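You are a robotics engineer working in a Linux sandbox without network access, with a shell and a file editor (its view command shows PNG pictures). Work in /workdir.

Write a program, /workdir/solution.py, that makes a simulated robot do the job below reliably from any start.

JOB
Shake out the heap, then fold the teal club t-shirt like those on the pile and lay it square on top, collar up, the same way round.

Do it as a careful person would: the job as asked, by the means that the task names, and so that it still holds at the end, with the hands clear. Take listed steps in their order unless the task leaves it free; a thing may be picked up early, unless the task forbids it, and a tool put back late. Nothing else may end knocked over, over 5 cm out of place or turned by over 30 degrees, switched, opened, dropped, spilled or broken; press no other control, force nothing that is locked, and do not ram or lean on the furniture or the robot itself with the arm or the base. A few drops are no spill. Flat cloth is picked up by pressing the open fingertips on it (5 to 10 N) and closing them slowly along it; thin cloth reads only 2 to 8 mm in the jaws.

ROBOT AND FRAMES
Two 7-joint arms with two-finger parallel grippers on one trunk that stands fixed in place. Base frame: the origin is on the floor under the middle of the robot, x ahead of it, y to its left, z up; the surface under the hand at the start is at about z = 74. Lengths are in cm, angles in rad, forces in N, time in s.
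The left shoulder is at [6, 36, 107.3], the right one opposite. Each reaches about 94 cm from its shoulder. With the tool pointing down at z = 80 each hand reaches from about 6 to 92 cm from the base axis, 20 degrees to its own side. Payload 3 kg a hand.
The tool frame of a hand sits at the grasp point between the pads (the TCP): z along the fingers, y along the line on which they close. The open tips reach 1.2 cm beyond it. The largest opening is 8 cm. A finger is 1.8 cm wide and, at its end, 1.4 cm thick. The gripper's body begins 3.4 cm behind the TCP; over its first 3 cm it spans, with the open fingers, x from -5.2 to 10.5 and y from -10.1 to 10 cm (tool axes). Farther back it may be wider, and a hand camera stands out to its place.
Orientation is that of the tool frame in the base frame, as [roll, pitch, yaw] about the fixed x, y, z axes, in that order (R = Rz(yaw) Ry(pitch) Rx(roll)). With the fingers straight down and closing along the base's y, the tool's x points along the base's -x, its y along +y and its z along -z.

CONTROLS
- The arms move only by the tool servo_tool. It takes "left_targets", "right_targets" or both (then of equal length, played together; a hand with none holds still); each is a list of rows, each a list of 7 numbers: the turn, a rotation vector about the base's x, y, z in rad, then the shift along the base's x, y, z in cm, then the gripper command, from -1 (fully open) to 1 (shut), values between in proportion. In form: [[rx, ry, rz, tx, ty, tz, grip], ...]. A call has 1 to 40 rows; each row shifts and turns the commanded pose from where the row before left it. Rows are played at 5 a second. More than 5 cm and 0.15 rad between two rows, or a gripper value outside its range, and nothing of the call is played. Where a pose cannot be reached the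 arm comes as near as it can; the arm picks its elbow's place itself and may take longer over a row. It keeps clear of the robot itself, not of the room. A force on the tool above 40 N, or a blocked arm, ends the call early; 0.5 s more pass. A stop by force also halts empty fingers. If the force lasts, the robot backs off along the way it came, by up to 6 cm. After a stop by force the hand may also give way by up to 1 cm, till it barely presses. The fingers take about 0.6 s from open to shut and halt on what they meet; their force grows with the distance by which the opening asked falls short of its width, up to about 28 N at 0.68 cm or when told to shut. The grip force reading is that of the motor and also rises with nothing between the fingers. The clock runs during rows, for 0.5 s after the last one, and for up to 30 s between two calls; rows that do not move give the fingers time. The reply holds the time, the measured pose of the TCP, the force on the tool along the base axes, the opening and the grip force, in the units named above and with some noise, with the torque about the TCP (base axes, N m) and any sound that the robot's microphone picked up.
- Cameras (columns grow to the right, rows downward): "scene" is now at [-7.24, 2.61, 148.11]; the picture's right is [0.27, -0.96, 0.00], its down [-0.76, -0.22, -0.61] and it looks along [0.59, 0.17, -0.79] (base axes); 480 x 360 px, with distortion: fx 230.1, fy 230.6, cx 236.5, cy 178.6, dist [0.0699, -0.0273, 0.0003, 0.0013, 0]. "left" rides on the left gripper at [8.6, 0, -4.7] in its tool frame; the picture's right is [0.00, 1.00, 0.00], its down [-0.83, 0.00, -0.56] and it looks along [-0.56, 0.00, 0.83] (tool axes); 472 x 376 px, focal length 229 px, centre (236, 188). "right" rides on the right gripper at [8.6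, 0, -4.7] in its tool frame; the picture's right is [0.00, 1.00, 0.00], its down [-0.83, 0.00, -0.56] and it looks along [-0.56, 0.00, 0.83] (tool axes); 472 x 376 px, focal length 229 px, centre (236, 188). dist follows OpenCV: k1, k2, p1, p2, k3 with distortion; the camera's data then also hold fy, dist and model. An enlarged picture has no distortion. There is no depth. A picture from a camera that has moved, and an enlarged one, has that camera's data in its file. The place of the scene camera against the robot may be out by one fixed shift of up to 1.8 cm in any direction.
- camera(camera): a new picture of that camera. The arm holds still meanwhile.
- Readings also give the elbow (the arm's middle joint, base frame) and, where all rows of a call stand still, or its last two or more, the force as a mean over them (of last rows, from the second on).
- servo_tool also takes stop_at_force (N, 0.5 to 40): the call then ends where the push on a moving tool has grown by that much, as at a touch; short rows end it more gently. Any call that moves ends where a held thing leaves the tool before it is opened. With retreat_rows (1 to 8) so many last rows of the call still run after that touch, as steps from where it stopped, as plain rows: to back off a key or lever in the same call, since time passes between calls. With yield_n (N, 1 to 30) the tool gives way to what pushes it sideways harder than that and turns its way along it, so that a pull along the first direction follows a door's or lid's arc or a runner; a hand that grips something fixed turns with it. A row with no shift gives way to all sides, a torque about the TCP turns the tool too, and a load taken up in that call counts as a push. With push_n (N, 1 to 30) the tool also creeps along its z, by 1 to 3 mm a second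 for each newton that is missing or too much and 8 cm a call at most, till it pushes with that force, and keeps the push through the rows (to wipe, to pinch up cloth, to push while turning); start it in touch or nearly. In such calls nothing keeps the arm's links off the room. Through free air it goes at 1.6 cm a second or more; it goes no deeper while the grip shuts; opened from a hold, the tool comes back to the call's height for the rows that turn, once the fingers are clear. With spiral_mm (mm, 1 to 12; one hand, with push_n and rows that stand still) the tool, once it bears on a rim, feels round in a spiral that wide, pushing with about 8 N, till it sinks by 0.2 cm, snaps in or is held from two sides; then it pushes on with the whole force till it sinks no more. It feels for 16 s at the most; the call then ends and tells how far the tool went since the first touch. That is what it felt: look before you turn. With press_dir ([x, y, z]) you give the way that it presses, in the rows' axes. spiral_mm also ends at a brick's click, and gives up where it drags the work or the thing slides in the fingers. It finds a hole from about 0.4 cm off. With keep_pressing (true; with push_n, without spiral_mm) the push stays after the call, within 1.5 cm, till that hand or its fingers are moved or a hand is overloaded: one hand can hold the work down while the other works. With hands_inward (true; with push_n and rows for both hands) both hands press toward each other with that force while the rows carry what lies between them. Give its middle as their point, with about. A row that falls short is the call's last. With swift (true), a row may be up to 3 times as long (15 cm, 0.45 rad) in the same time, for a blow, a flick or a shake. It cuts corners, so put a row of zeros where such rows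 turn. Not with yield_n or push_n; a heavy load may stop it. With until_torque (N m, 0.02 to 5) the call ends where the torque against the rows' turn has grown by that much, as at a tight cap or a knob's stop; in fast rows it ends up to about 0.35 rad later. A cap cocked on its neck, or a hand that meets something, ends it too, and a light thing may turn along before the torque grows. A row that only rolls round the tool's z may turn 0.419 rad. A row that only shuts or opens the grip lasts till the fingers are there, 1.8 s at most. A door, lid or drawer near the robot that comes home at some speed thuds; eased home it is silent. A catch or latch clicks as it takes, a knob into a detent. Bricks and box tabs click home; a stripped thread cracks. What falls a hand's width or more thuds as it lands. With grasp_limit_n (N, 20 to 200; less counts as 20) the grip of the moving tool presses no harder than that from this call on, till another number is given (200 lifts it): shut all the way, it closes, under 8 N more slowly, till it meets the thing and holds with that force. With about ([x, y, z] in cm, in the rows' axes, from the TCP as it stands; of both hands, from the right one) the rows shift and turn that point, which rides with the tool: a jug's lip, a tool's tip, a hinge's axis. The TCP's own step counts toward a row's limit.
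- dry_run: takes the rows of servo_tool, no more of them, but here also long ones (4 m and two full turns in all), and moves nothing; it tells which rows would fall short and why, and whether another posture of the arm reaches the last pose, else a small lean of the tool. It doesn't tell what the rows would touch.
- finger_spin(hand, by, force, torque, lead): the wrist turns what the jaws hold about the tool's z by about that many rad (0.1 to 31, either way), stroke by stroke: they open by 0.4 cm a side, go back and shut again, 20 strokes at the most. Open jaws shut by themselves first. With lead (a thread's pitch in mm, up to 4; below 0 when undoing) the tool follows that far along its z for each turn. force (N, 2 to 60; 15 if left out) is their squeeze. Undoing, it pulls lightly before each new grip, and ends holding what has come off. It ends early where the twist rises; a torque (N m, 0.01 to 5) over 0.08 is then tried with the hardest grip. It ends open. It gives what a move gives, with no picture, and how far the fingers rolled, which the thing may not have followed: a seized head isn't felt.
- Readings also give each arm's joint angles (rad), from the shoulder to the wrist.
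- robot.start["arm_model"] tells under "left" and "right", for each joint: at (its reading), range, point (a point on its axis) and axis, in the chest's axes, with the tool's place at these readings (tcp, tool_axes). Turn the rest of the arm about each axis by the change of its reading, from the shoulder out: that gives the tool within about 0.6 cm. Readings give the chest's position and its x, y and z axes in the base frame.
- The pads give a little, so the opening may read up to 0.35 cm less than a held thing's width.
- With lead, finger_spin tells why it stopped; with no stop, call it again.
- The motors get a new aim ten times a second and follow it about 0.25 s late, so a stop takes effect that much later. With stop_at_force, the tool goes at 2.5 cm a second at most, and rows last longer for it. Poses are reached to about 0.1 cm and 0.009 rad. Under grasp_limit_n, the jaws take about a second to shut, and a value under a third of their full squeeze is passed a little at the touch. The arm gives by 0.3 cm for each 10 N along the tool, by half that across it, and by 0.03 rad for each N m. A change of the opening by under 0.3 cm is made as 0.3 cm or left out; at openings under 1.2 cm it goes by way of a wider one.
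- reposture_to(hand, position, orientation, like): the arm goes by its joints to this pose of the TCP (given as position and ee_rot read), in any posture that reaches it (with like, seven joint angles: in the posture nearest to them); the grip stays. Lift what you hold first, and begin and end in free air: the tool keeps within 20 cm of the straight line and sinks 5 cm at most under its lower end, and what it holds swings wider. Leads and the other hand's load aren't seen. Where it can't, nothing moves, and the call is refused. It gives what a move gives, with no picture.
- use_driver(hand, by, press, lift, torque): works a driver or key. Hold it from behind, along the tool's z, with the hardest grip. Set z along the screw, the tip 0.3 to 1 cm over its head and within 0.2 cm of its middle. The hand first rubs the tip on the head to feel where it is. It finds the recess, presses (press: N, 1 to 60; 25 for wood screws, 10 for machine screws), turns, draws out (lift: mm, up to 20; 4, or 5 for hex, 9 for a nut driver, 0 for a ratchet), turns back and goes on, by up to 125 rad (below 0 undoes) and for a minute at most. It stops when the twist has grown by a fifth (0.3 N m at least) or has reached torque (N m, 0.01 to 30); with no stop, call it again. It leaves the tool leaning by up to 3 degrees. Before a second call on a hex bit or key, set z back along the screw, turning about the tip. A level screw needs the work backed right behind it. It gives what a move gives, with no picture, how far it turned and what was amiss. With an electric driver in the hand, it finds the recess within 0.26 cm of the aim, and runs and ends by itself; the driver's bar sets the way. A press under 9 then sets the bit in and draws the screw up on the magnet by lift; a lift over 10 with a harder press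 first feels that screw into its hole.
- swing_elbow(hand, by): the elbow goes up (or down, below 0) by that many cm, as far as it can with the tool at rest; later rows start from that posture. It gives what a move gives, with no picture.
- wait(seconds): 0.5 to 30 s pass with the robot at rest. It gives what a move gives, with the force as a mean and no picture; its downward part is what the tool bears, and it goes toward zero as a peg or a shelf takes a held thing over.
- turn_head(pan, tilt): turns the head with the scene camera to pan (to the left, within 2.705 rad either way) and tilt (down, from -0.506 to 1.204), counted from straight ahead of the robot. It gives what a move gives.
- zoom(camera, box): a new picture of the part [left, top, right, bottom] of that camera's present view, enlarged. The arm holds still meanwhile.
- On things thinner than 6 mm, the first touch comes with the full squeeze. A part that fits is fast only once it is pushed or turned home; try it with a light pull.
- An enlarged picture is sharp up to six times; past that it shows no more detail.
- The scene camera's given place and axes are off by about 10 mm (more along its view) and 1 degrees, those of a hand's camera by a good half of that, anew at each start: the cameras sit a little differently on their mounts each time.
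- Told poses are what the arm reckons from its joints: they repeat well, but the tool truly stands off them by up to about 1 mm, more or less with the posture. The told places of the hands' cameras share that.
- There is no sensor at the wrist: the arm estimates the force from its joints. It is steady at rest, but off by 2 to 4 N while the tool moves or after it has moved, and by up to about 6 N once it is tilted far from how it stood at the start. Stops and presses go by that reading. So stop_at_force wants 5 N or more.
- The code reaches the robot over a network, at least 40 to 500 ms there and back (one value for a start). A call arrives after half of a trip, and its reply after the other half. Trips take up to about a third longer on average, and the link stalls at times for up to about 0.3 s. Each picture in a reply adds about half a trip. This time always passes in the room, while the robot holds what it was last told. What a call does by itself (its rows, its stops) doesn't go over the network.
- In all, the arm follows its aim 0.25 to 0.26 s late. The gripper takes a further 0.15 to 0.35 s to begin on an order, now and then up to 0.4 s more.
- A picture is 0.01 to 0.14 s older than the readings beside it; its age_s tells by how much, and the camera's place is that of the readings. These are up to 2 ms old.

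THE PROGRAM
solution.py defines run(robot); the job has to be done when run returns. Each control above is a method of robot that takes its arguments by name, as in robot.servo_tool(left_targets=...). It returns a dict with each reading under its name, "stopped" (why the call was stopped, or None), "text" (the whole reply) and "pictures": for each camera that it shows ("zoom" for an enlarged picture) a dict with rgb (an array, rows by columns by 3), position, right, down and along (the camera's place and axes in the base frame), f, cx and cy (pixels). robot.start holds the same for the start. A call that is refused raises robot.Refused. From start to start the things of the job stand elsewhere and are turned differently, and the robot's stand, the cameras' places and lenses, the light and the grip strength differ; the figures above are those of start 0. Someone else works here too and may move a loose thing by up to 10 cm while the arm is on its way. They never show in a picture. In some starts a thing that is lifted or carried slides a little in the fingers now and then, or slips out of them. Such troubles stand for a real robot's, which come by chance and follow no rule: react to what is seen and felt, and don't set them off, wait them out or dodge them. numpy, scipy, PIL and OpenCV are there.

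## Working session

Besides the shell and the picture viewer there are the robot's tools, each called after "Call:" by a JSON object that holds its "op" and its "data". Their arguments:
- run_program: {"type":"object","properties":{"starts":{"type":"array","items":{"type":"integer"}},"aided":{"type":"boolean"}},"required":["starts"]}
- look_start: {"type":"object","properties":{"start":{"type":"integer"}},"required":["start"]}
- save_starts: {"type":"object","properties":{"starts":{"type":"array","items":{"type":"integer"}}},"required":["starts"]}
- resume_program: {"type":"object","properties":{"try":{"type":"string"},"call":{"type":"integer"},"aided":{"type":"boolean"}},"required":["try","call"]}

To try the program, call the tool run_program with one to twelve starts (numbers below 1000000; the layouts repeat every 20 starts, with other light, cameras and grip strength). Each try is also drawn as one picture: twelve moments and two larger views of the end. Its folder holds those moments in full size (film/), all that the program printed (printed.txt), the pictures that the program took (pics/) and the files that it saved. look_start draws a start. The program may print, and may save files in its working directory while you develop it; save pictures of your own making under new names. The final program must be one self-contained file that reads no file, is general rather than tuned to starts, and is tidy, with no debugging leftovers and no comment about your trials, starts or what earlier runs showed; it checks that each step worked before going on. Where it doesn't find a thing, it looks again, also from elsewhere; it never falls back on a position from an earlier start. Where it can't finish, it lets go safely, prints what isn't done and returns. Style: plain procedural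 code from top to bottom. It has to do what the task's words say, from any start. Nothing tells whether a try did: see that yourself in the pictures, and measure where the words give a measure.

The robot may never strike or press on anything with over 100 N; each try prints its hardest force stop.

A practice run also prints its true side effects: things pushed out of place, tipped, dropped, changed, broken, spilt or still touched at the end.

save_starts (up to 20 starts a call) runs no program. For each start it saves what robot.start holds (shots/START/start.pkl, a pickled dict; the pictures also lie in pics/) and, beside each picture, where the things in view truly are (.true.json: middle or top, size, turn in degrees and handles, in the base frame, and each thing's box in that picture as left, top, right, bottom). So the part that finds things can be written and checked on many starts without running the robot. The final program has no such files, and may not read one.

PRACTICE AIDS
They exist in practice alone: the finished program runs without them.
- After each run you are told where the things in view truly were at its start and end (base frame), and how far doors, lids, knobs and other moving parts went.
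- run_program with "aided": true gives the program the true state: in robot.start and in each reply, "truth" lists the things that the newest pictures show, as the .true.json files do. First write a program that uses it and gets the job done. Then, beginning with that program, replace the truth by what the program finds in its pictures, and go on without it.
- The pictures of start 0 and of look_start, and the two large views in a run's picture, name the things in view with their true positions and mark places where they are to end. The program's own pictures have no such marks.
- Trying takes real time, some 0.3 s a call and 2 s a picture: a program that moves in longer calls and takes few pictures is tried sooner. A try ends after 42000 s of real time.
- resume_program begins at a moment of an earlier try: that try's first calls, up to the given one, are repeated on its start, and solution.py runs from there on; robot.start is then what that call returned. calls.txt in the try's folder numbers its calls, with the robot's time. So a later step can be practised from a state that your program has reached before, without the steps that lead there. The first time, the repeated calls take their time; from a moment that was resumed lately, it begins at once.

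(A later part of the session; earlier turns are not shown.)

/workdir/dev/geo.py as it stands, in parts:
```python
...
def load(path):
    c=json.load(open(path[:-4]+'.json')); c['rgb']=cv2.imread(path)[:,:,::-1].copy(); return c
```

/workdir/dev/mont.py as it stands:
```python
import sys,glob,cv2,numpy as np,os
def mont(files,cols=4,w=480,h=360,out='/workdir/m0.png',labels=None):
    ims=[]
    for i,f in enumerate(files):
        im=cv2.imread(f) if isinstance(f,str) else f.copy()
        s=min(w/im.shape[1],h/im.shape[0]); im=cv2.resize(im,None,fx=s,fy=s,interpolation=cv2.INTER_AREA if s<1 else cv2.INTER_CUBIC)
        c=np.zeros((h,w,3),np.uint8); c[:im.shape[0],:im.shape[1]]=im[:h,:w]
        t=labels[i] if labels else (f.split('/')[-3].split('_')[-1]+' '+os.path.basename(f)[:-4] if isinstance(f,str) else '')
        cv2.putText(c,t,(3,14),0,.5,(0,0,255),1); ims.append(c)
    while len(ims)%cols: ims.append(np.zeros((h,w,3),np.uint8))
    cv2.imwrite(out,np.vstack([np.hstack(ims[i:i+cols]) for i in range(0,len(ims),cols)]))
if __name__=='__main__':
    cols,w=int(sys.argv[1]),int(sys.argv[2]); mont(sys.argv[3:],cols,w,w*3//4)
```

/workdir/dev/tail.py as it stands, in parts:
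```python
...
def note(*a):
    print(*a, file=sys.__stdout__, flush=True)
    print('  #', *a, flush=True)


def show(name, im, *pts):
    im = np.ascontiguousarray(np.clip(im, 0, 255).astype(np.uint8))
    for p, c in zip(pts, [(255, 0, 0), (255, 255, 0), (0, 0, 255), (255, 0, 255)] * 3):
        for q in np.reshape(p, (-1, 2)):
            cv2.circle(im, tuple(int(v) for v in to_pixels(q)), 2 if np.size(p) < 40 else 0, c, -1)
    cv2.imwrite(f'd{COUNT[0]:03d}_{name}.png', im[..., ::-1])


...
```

```bash
cd /workdir && cp dev/sol.py dev/sol_008.py && cat > dev/sol.py <<'E'
"""Shake out a heaped t-shirt, fold it like those on the pile and lay it on top.

The shirt is hung from its lowest points till the hands hold one side of it, and laid flat with
its print up. Both side folds are made in one to and fro movement. Then it is lifted by its half
line, which folds it in two, and laid on the pile.

Lengths are in cm and angles in degrees. A hand's way point is
(x, y, z, yaw, lean toward +x, lean toward +y) in the base frame.
"""
import cv2
import numpy as np
from scipy.ndimage import map_coordinates
from scipy.optimize import minimize
from scipy.spatial.transform import Rotation

TABLE_Z = 74.0
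HANDS = ("left", "right")
OTHER = {"left": "right", "right": "left"}
SIDE = {"left": 1, "right": -1}
INWARD = {"left": -90, "right": 90}     # yaw at which a hand's camera looks at the other hand
OPEN, HALF_OPEN, SHUT = -1.0, 0.0, 1.0
LOOKOUT = {"left": (50, 18, 120, 0, -25, 0, OPEN), "right": (48, -30, 118, 0, -20, 0, OPEN)}
STANDBY = {"left": (55, 36, 108, -90, 0, 0), "right": (55, -28, 108, 90, 0, 0)}
REACH = 70.0                            # from shoulder to wrist
GRIPPER = np.array([(x, y, z) for x in (-5.2, 10.5) for y in (-10, 10) for z in (-3.4, -7)])

# One side of the flat shirt's outline: (across from its middle, down from the top of the collar).
OUTLINE = np.array([(-7.5, 0), (0, 2.2), (7.5, 0), (20.4, 7), (36, 18.4), (28, 30.5), (23, 28),
                    (22.8, 44), (22.5, 69.5), (4, 69.5)])
UPPER, LOWER = OUTLINE[:8], OUTLINE[7:]
HEM_CORNER = OUTLINE[8]
LENGTH = HEM_CORNER[1]

SCALE = 4                               # pixels per cm in a plan view
PLAN = np.stack(np.meshgrid(110 - (np.arange(100 * SCALE) + 0.5) / SCALE,
                            70 - (np.arange(140 * SCALE) + 0.5) / SCALE, indexing="ij"), -1)

now = {}        # the latest readings
jaws = {}       # the latest grip command of each hand
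table = {}      # its near left corner, its yaw, and its axes "ahead" and "left"
pile = {}       # centre, yaw, axes, size, height and print of the top shirt of the pile


class Lost(Exception):
    """A step did not work: the shirt has to be looked at anew."""


# ---------------------------------------------------------------- geometry

def heading(degrees):
    return np.array([np.cos(np.radians(degrees)), np.sin(np.radians(degrees))])


def bearing(vector):
    return np.degrees(np.arctan2(vector[1], vector[0]))


def unit(vector):
    return vector / np.linalg.norm(vector)


def on_table(ahead, left):
    """Base x, y of a place given from the table's near left corner."""
    return table["corner"] + ahead * table["ahead"] + left * table["left"]


def table_coordinates(points):
    return (points - table["corner"]) @ np.array([table["ahead"], table["left"]]).T


def on_shirt(pose, points):
    """Base x, y of points of a flat shirt. At a pose of yaw 0 its collar is to the left."""
    return pose[:2] + np.asarray(points) @ np.array([heading(pose[2]), heading(pose[2] - 90)])


def pile_corners(margin):
    along, across = pile["length"] / 2 + margin, pile["width"] / 2 + margin
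    return np.array([pile["centre"] + i * along * pile["ahead"] + j * across * pile["left"]
                     for i, j in ((1, 1), (1, -1), (-1, -1), (-1, 1))])


def free_width():
    """The width of the table between the wall at its left edge and the pile."""
    return -table_coordinates(pile_corners(0))[:, 1].max()


# ---------------------------------------------------------------- moving

def act(control, **arguments):
    reply = control(**arguments)
    now.update(reply)
    return reply


def position(hand):
    return np.array(now[hand + "_position"], float)


def holds(hand):
    return jaws[hand] == SHUT and now[hand + "_width"] > 0.06


def check_hold(hands):
    if not all(map(holds, hands)):
        raise Lost("the shirt slipped from a hand")


def orientation(yaw, lean_x, lean_y):
    lean = Rotation.from_rotvec([lean_y, -lean_x, 0], degrees=True)
    return lean * Rotation.from_euler("xyz", [180, 0, 180 + yaw], degrees=True)


def shoulder(hand):
    return np.array([6, 36 * SIDE[hand], 107.3])


def arm_length(hand, place, turn):
    """How far from the shoulder the wrist has to be for this pose of the tool."""
    tool = turn.apply([0, 0, 1])
    offset = place - 20.7 * tool - shoulder(hand)
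    return np.hypot(offset @ tool, np.linalg.norm(np.cross(offset, tool)) - 8.8)


def allowed(hand, point):
    """The pose of a way point, brought within the arm's reach and clear of the wall."""
    place, turn = np.array(point[:3], float), orientation(*point[3:6])
    while arm_length(hand, place, turn) > REACH:
        place[:2] -= 0.3 * unit((place - shoulder(hand))[:2])
    if table:
        beyond = table_coordinates((place + turn.apply(GRIPPER))[:, :2])[:, 1].max() + 1
        place[:2] -= max(beyond, 0) * table["left"]
    return place, turn


def carrying(hand, x, y, z):
    """A way point with the tool leaning outward as far as height and reach call for."""
    out = np.array([x, y]) - shoulder(hand)[:2]
    lean = np.clip((z - 110) * 1.2, 0, 70) + np.clip((np.linalg.norm(out) - 65) * 1.2, 0, 25)
    return (x, y, z, INWARD[hand], *(lean * unit(out)))


def play(robot, rows, **options):
    """Play the rows of one or both hands; tell why they stopped early, if they did."""
    for first in range(0, len(next(iter(rows.values()))), 40):
        targets = {hand + "_targets": part[first:first + 40] for hand, part in rows.items()}
        stopped = act(robot.servo_tool, **targets, **options)["stopped"]
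        if stopped:
            return stopped
    return None


def move(robot, paths, step=9.0, **options):
    """Lead the hands together through their way points, at most `step` cm a row, and tell
    whether they arrived.

    A seventh number in a way point is a new grip command. A way point that is given
    twice makes a row at rest.
    """
    swift = step > 5
    poses = {hand: (position(hand), Rotation.from_euler("xyz", now[hand + "_ee_rot"]))
             for hand in paths}
    rows = {hand: [] for hand in paths}
    for index in range(max(map(len, paths.values()))):
        changes, count = {}, 1
        for hand, path in paths.items():
            point = path[min(index, len(path) - 1)]
            goal = allowed(hand, point)
            turn, shift = (goal[1] * poses[hand][1].inv()).as_rotvec(), goal[0] - poses[hand][0]
            count = max(count, np.linalg.norm(shift) / step,
                        np.linalg.norm(turn) / (0.3 if swift else 0.14))
            changes[hand], poses[hand] = np.r_[turn, shift], goal
            if len(point) > 6:
                jaws[hand] = point[6]
        count = int(np.ceil(count))
        for hand, change in changes.items():
            rows[hand] += [[*(change / count).tolist(), float(jaws[hand])]] * count
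    play(robot, rows, **options, **({"swift": True} if swift else {}))
    if not options and any(np.linalg.norm(position(h) - poses[h][0]) > 1.5 for h in paths): note('SHORT', {h[0]: (position(h).round().tolist(), poses[h][0].round().tolist()) for h in paths}, now['stopped'], traceback.extract_stack()[-2].name)  #D
    return all(np.linalg.norm(position(hand) - poses[hand][0]) < 1.5 for hand in paths)


def shake(robot, hands):
    strokes = [-10, 0, 10, 0] * 2
    play(robot, {hand: [[0, 0, 0, 0, 0, z, jaws[hand]] for z in strokes] for hand in hands},
         swift=True)
    check_hold(hands)


def let_go(robot, hands, grip=HALF_OPEN):
    jaws.update({hand: grip for hand in hands})
    play(robot, {hand: [[0, 0, 0, 0, 0, 0, grip]] for hand in hands})


def pinch(robot, places, grip=HALF_OPEN):
    """Press the open fingertips on the cloth at (x, y, yaw, lean x, lean y) and close them."""
    paths = {}
    for hand, (x, y, *angles) in places.items():
        back = orientation(*angles).apply([0, 0, -1])
        paths[hand] = [(*([x, y, TABLE_Z] + above * back), *angles, grip) for above in (9, 9, 5, 2.6)]
    if not move(robot, paths):
        return False
    closing = [grip] * 3 + np.linspace(grip, SHUT, 6)[1:].tolist()
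    jaws.update({hand: SHUT for hand in places})
    play(robot, {hand: [[0, 0, 0, 0, 0, 0, g] for g in closing] for hand in places}, push_n=7)
    note('pinch', {h[0]: (position(h).round(1).tolist(), now[h + '_width']) for h in places})  #D
    return all(map(holds, places))


def rise(hand, by=12):
    """The way point straight above where the hand is."""
    turn = Rotation.from_euler("xyz", now[hand + "_ee_rot"])
    return (*(position(hand) + [0, 0, by]), bearing(turn.apply([-1, 0, 0])), 0, 0)


def withdraw(robot, hands):
    """Let go, and take the hands up to where they can look at the table."""
    let_go(robot, hands)
    move(robot, {hand: [(*(position(hand) + [0, 0, 6]), *angles_of(hand))] for hand in hands}, step=5)
    move(robot, {hand: [(55, *(position(hand)[1:] + [-5 * SIDE[hand], 18]), rise(hand)[3], 0, 0),
                        LOOKOUT[hand]] for hand in hands})


def angles_of(hand):
    """Yaw and leans of the hand as it stands."""
    turn = Rotation.from_euler("xyz", now[hand + "_ee_rot"])
    tool = turn.apply([0, 0, 1])
    lean = np.degrees(np.arccos(np.clip(-tool[2], -1, 1))) * heading(bearing(tool))
    upright = Rotation.from_rotvec([-lean[1], lean[0], 0], degrees=True) * turn
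    return (bearing(upright.apply([-1, 0, 0])), *lean)


# ---------------------------------------------------------------- seeing

def photo(robot, camera):
    return act(robot.camera, camera=camera)["pictures"][camera]


def sample(picture, points):
    """The picture's colours at an array of 3-D points, and which of them are in view."""
    rays = points - np.asarray(picture["position"])
    depth = np.maximum(rays @ np.asarray(picture["along"]), 1e-3)
    u, v = rays @ np.asarray(picture["right"]) / depth, rays @ np.asarray(picture["down"]) / depth
    if picture.get("dist") is not None:
        square = np.minimum(u * u + v * v, 2.5)
        stretch = 1 + picture["dist"][0] * square + picture["dist"][1] * square ** 2
        u, v = u * stretch, v * stretch
    u = (picture["f"] * u + picture["cx"]).astype(np.float32)
    v = (picture.get("fy", picture["f"]) * v + picture["cy"]).astype(np.float32)
    rgb = np.asarray(picture["rgb"], np.float32)
    seen = (u > 0) & (u < rgb.shape[1] - 1) & (v > 0) & (v < rgb.shape[0] - 1)
    return cv2.remap(rgb, u, v, cv2.INTER_LINEAR), seen


def at_height(points, z):
    return np.concatenate([points, np.full_like(points[..., :1], z)], -1)


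def plan_view(picture, z):
    """The picture redrawn as seen from straight above, true to scale at height z."""
    return sample(picture, at_height(PLAN, z))[0]


def to_pixels(points):
    return ((np.array([110, 70]) - points) * SCALE - 0.5)[..., ::-1]


def polygon_mask(points):
    corners = np.round(to_pixels(np.asarray(points)) * 8).astype(np.int32)
    return cv2.fillPoly(np.zeros(PLAN.shape[:2], np.uint8), [corners], 1, shift=3)


def morph(mask, operation, size):
    pixels = int(size * SCALE) | 1
    disc = cv2.getStructuringElement(cv2.MORPH_ELLIPSE, (pixels, pixels))
    return cv2.morphologyEx(mask.astype(np.uint8), operation, disc)


def teal(rgb):
    red, green, blue = cv2.GaussianBlur(rgb, (0, 0), 0.8).transpose(2, 0, 1)
    return ((green - red) / (green + red + 10) > 0.07) & ((blue - green) / (green + blue + 10) < 0.08)


def blobs(mask):
    """The separate pieces of a mask with their holes filled, the largest first."""
    outlines = cv2.findContours(mask.astype(np.uint8), cv2.RETR_EXTERNAL, cv2.CHAIN_APPROX_NONE)[0]
    outlines = sorted(outlines, key=cv2.contourArea, reverse=True)
    return [cv2.drawContours(np.zeros(mask.shape, np.uint8), [outline], 0, 1, -1)
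            for outline in outlines if cv2.contourArea(outline) > 20 * SCALE ** 2]


def area(mask):
    return np.count_nonzero(mask) / SCALE ** 2


def printed(rgb, mask):
    """The light print inside the outline of a shirt."""
    inside = morph(mask, cv2.MORPH_ERODE, 2) > 0
    return inside & ~teal(rgb) & (rgb[..., 0] > np.median(rgb[..., 0][mask > 0]) + 25)


def rectangle(mask):
    """The smallest rectangle round a mask: centre, two axes and its size along them."""
    centre, size, angle = cv2.minAreaRect(PLAN[mask > 0].astype(np.float32))
    return np.array(centre), np.array([heading(angle), heading(angle + 90)]), np.array(size)


def find_table(pictures):
    """Find the near and the left edge of the table top, which is warmer in colour than the room."""
    ahead, left = np.arange(5, 95, 0.5), np.arange(-50, 80, 0.5)
    yaws, nears, sides = np.arange(-15, 15.1, 1.0), [], []
    for yaw in yaws:
        points = ahead[:, None, None] * heading(yaw) + left[None, :, None] * heading(yaw + 90)
        near = side = 0
        for picture in pictures:
            rgb, seen = sample(picture, at_height(points, TABLE_Z))
            warm = (rgb[..., 0] - rgb[..., 2]) / (rgb[..., 0] + rgb[..., 2] + 30)
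            warm[~seen | teal(rgb)] = np.nan
            near = near + np.nansum(np.clip(warm[3:] - warm[:-3], -0.1, 0.15)[:70], 1)
            side = side + np.nansum(np.clip(warm[:, :-3] - warm[:, 3:], -0.05, 0.1), 0)
        nears.append(np.convolve(near, [1, 2, 1], "same"))
        sides.append(np.convolve(side * (left[:-3] > 30), [1, 2, 1], "same"))
    best = np.argmax(np.max(nears, 1) + 3 * np.max(sides, 1))
    yaw = yaws[best]
    table.update(yaw=yaw, ahead=heading(yaw), left=heading(yaw + 90))
    table["corner"] = ((ahead[nears[best].argmax()] + 0.75) * heading(yaw)
                       + (left[sides[best].argmax()] + 0.75) * heading(yaw + 90))
    table["mask"] = polygon_mask([on_table(a, b) for a, b in ((0, 1), (78, 1), (78, -118), (0, -118))])
    if 'QUIET' not in globals(): note('table yaws near/side', yaws[np.argmax(np.max(nears, 1))], yaws[np.argmax(np.max(sides, 1))], yaw, table['corner'].round(1))  #D


def find_pile(picture, z):
    """Find the top shirt of the pile: a teal rectangle with the print toward its folded end."""
    rgb = plan_view(picture, z)
    solid = sum(blobs(teal(rgb)), np.zeros(PLAN.shape[:2], np.uint8))
    for core in blobs(morph(solid, cv2.MORPH_OPEN, 12)):
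        mask = morph(solid & morph(core, cv2.MORPH_DILATE, 6), cv2.MORPH_OPEN, 1)
        centre, axes, size = rectangle(mask)
        motif = printed(rgb, mask)
        if area(mask) > max(500, 0.85 * size.prod()) and area(motif) > 30:
            ahead = axes[size.argmax()]
            ahead = ahead * np.sign((centre - PLAN[motif].mean(0)) @ ahead)
            yaw = bearing(ahead)
            pile.update(centre=centre, yaw=yaw, ahead=ahead, left=heading(yaw + 90), z=z,
                        length=size.max(), width=size.min(), motif=PLAN[motif].mean(0))
            return True
    return False


def pile_height(first, second):
    """The height at which two pictures of the pile from different places agree."""
    points = PLAN[polygon_mask(pile_corners(-2)) > 0][None, ::3]
    heights = np.arange(TABLE_Z, TABLE_Z + 16, 0.2)
    agreement = [np.corrcoef([sample(picture, at_height(points, z))[0][0, :, 0]
                              for picture in (first, second)])[0, 1] for z in heights]
    return heights[np.argmax(agreement)]


def find_shirt(picture, z=TABLE_Z + 0.5):
    """The plan view and the outline of the shirt where it lies on the table beside the pile."""
    rgb, eye, corners = plan_view(picture, z), np.asarray(picture["position"]), pile_corners(1.5)
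    shadow = [eye[:2] + (corners - eye[:2]) * (eye[2] - z) / (eye[2] - level)
              for level in (TABLE_Z, pile["z"])]
    hidden = polygon_mask(cv2.convexHull(np.vstack(shadow).astype(np.float32))[:, 0])
    mask = morph(teal(rgb) & (table["mask"] > 0) & (hidden == 0), cv2.MORPH_OPEN, 0.7)
    pieces = blobs(morph(mask, cv2.MORPH_CLOSE, 1))
    if not pieces:
        raise Lost("the shirt is not in sight")
    return rgb, pieces[0]


def hanging_length(picture, top):
    """How far the shirt hangs down from this place."""
    drop, across = np.arange(0, top[2] - TABLE_Z, 1 / SCALE), np.arange(18, -18, -1 / SCALE)
    points = top - drop[:, None, None] * [0, 0, 1] + across[None, :, None] * [0, 1, 0]
    show('hang', sample(picture, points)[0])  #D
    pieces = blobs(morph(teal(sample(picture, points)[0]), cv2.MORPH_CLOSE, 1.5))
    if not pieces:
        raise Lost("nothing hangs from the hand")
    rows = min((np.nonzero(piece)[0] for piece in pieces[:2]), key=np.mean)
    return np.clip(rows.max() / SCALE, 38, 76)


def depth_map(mask):
    """For each pixel, how far inside the outline it lies; below 0 outside."""
    inside, outside = (cv2.distanceTransform(part, cv2.DIST_L2, 5) for part in (mask, 1 - mask))
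    return (inside - outside + 0.5 - mask) / SCALE


def probes(corners):
    """Points on and just inside a part of the shirt's outline, and how far inside they are."""
    points, depths = [], []
    for start, end in zip(corners, corners[1:]):
        along = unit(end - start)
        for distance in np.arange(1.5, np.linalg.norm(end - start) - 1, 2):
            for depth in (0, 1.2):
                points.append(start + distance * along + depth * np.array([-along[1], along[0]]))
                depths.append(depth)
    return np.array(points), np.array(depths)


def mismatch(depth, places, wanted):
    columns, rows = np.moveaxis(to_pixels(places), -1, 0)
    found = map_coordinates(depth, [rows, columns], order=1, mode="nearest")
    return np.minimum(abs(found - wanted), 3).mean(-1)


def refine(depth, corners, pose):
    """The pose near this one that best fits a part of the outline, and its mean error."""
    points, wanted = probes(corners)
    fit = minimize(lambda trial: mismatch(depth, on_shirt(trial, points), wanted), pose,
                   method="Nelder-Mead", options={"initial_simplex": pose + 2 * np.eye(4, 3),
                                                  "xatol": 0.05, "fatol": 0.005})
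    return fit.x, fit.fun


def match(depth, corners, yaws):
    """Search the table for a part of the shirt's outline."""
    points, wanted = probes(corners)
    origins = np.array([on_table(a, b) for a in range(4, 50, 2) for b in range(-36, 6, 2)])
    fits = []
    for yaw in yaws:
        errors = mismatch(depth, origins[:, None] + on_shirt(np.array([0, 0, yaw]), points), wanted)
        fits.append((errors.min(), *origins[errors.argmin()], yaw))
    return refine(depth, corners, np.array(min(fits)[1:]))


def corner_of(mask, direction):
    """The point of an outline that is farthest in a direction, and the way inward from it."""
    points = PLAN[mask > 0]
    reach = points @ direction
    tip = points[reach > reach.max() - 0.5].mean(0)
    return tip, unit(points[np.linalg.norm(points - tip, axis=1) < 6].mean(0) - tip)
E
cat > dev/t9.py <<'E'
import sys; sys.path.insert(0,'dev')
import glob,json,numpy as np,cv2,geo,time
import sol
from sol import *
from mont import mont
sol.note=print
ims=[];lab=[]
for s in (0,1,2,4,5,6,10,11,12,15,16,18):
    d=f'runs/008_start{s}'
    Ls=sorted(glob.glob(d+'/pics/*_left.png')); Rs=sorted(glob.glob(d+'/pics/*_right.png'))
    L=geo.load(Ls[1]); R=[geo.load(f) for f in Rs[1:4]]
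    t=time.time(); find_table([L,R[0]]); t=time.time()-t; find_pile(R[0],78); find_pile(R[2],pile_height(*R[1:])); print(s,round(t,2),round(pile['yaw'],1),round(free_width(),1))
    for f in glob.glob(d+'/d*_shoulder.png')+glob.glob(d+'/d*_flat.png'):
        best=None
        for g in Ls:
            c=geo.load(g); e=np.abs(plan_view(c,74.5)-cv2.imread(f)[...,::-1]).mean()
            if best is None or e<best[0]: best=e,c
        try: rgb,m=find_shirt(best[1])
        except Lost: continue
        t=time.time(); dm=depth_map(m)
        if 'shoulder' in f: pose,err=match(dm,UPPER,range(-80,10,5)); parts=[(pose,UPPER)]; txt=f'{err:.2f} yaw {pose[2]:.0f}'
        else:
            pose,err=match(dm,OUTLINE,range(-30,31,4)); u,eu=refine(dm,UPPER,pose); l,el=refine(dm,LOWER,pose); parts=[(u,UPPER),(l,LOWER)]; txt=f'{err:.2f} {eu:.2f} {el:.2f}'
        t=time.time()-t
        im=rgb.astype(np.uint8).copy()
        cv2.drawContours(im,cv2.findContours(table['mask'],0,1)[0],-1,(0,0,255),1)
        for p,c in parts: cv2.polylines(im,[to_pixels(on_shirt(p,c)).round().astype(np.int32)],False,(255,0,0),1)
        ims.append(im[60:,:440,::-1]); lab.append(f'{s} {txt} t{t:.2f} pr{area(printed(rgb,m)):.0f}')
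mont(ims,4,440,340,labels=lab)
E
python3 dev/t9.py
```

```text
table yaws near/side 6.0 5.0 6.0 [20.5 55.7]
0 0.12 7.1 77.7
table yaws near/side 1.0 1.0 1.0 [20.8 55.1]
1 0.1 1.8 73.9
table yaws near/side 5.0 5.0 5.0 [21.5 55.8]
2 0.1 7.1 76.3
table yaws near/side 2.0 2.0 2.0 [23.9 54.6]
4 0.11 3.2 74.1
table yaws near/side 2.0 0.0 2.0 [22.3 56.1]
5 0.11 2.1 77.9
table yaws near/side 4.0 5.0 4.0 [19.9 55.3]
6 0.12 6.3 76.8
table yaws near/side -5.0 -6.0 -6.0 [29.8 51.4]
10 0.11 -4.1 75.5
table yaws near/side 2.0 3.0 2.0 [21.8 55.5]
11 0.11 6.8 74.2
table yaws near/side 3.0 4.0 3.0 [20.8 56.4]
12 0.11 5.2 77.1
table yaws near/side -1.0 -2.0 -1.0 [25.2 53.8]
15 0.11 0.0 76.3
table yaws near/side -1.0 -2.0 -1.0 [26.1 50.8]
16 0.11 0.0 75.5
table yaws near/side -2.0 -2.0 -2.0 [26.7 54.9]
18 0.11 -1.0 77.8
```

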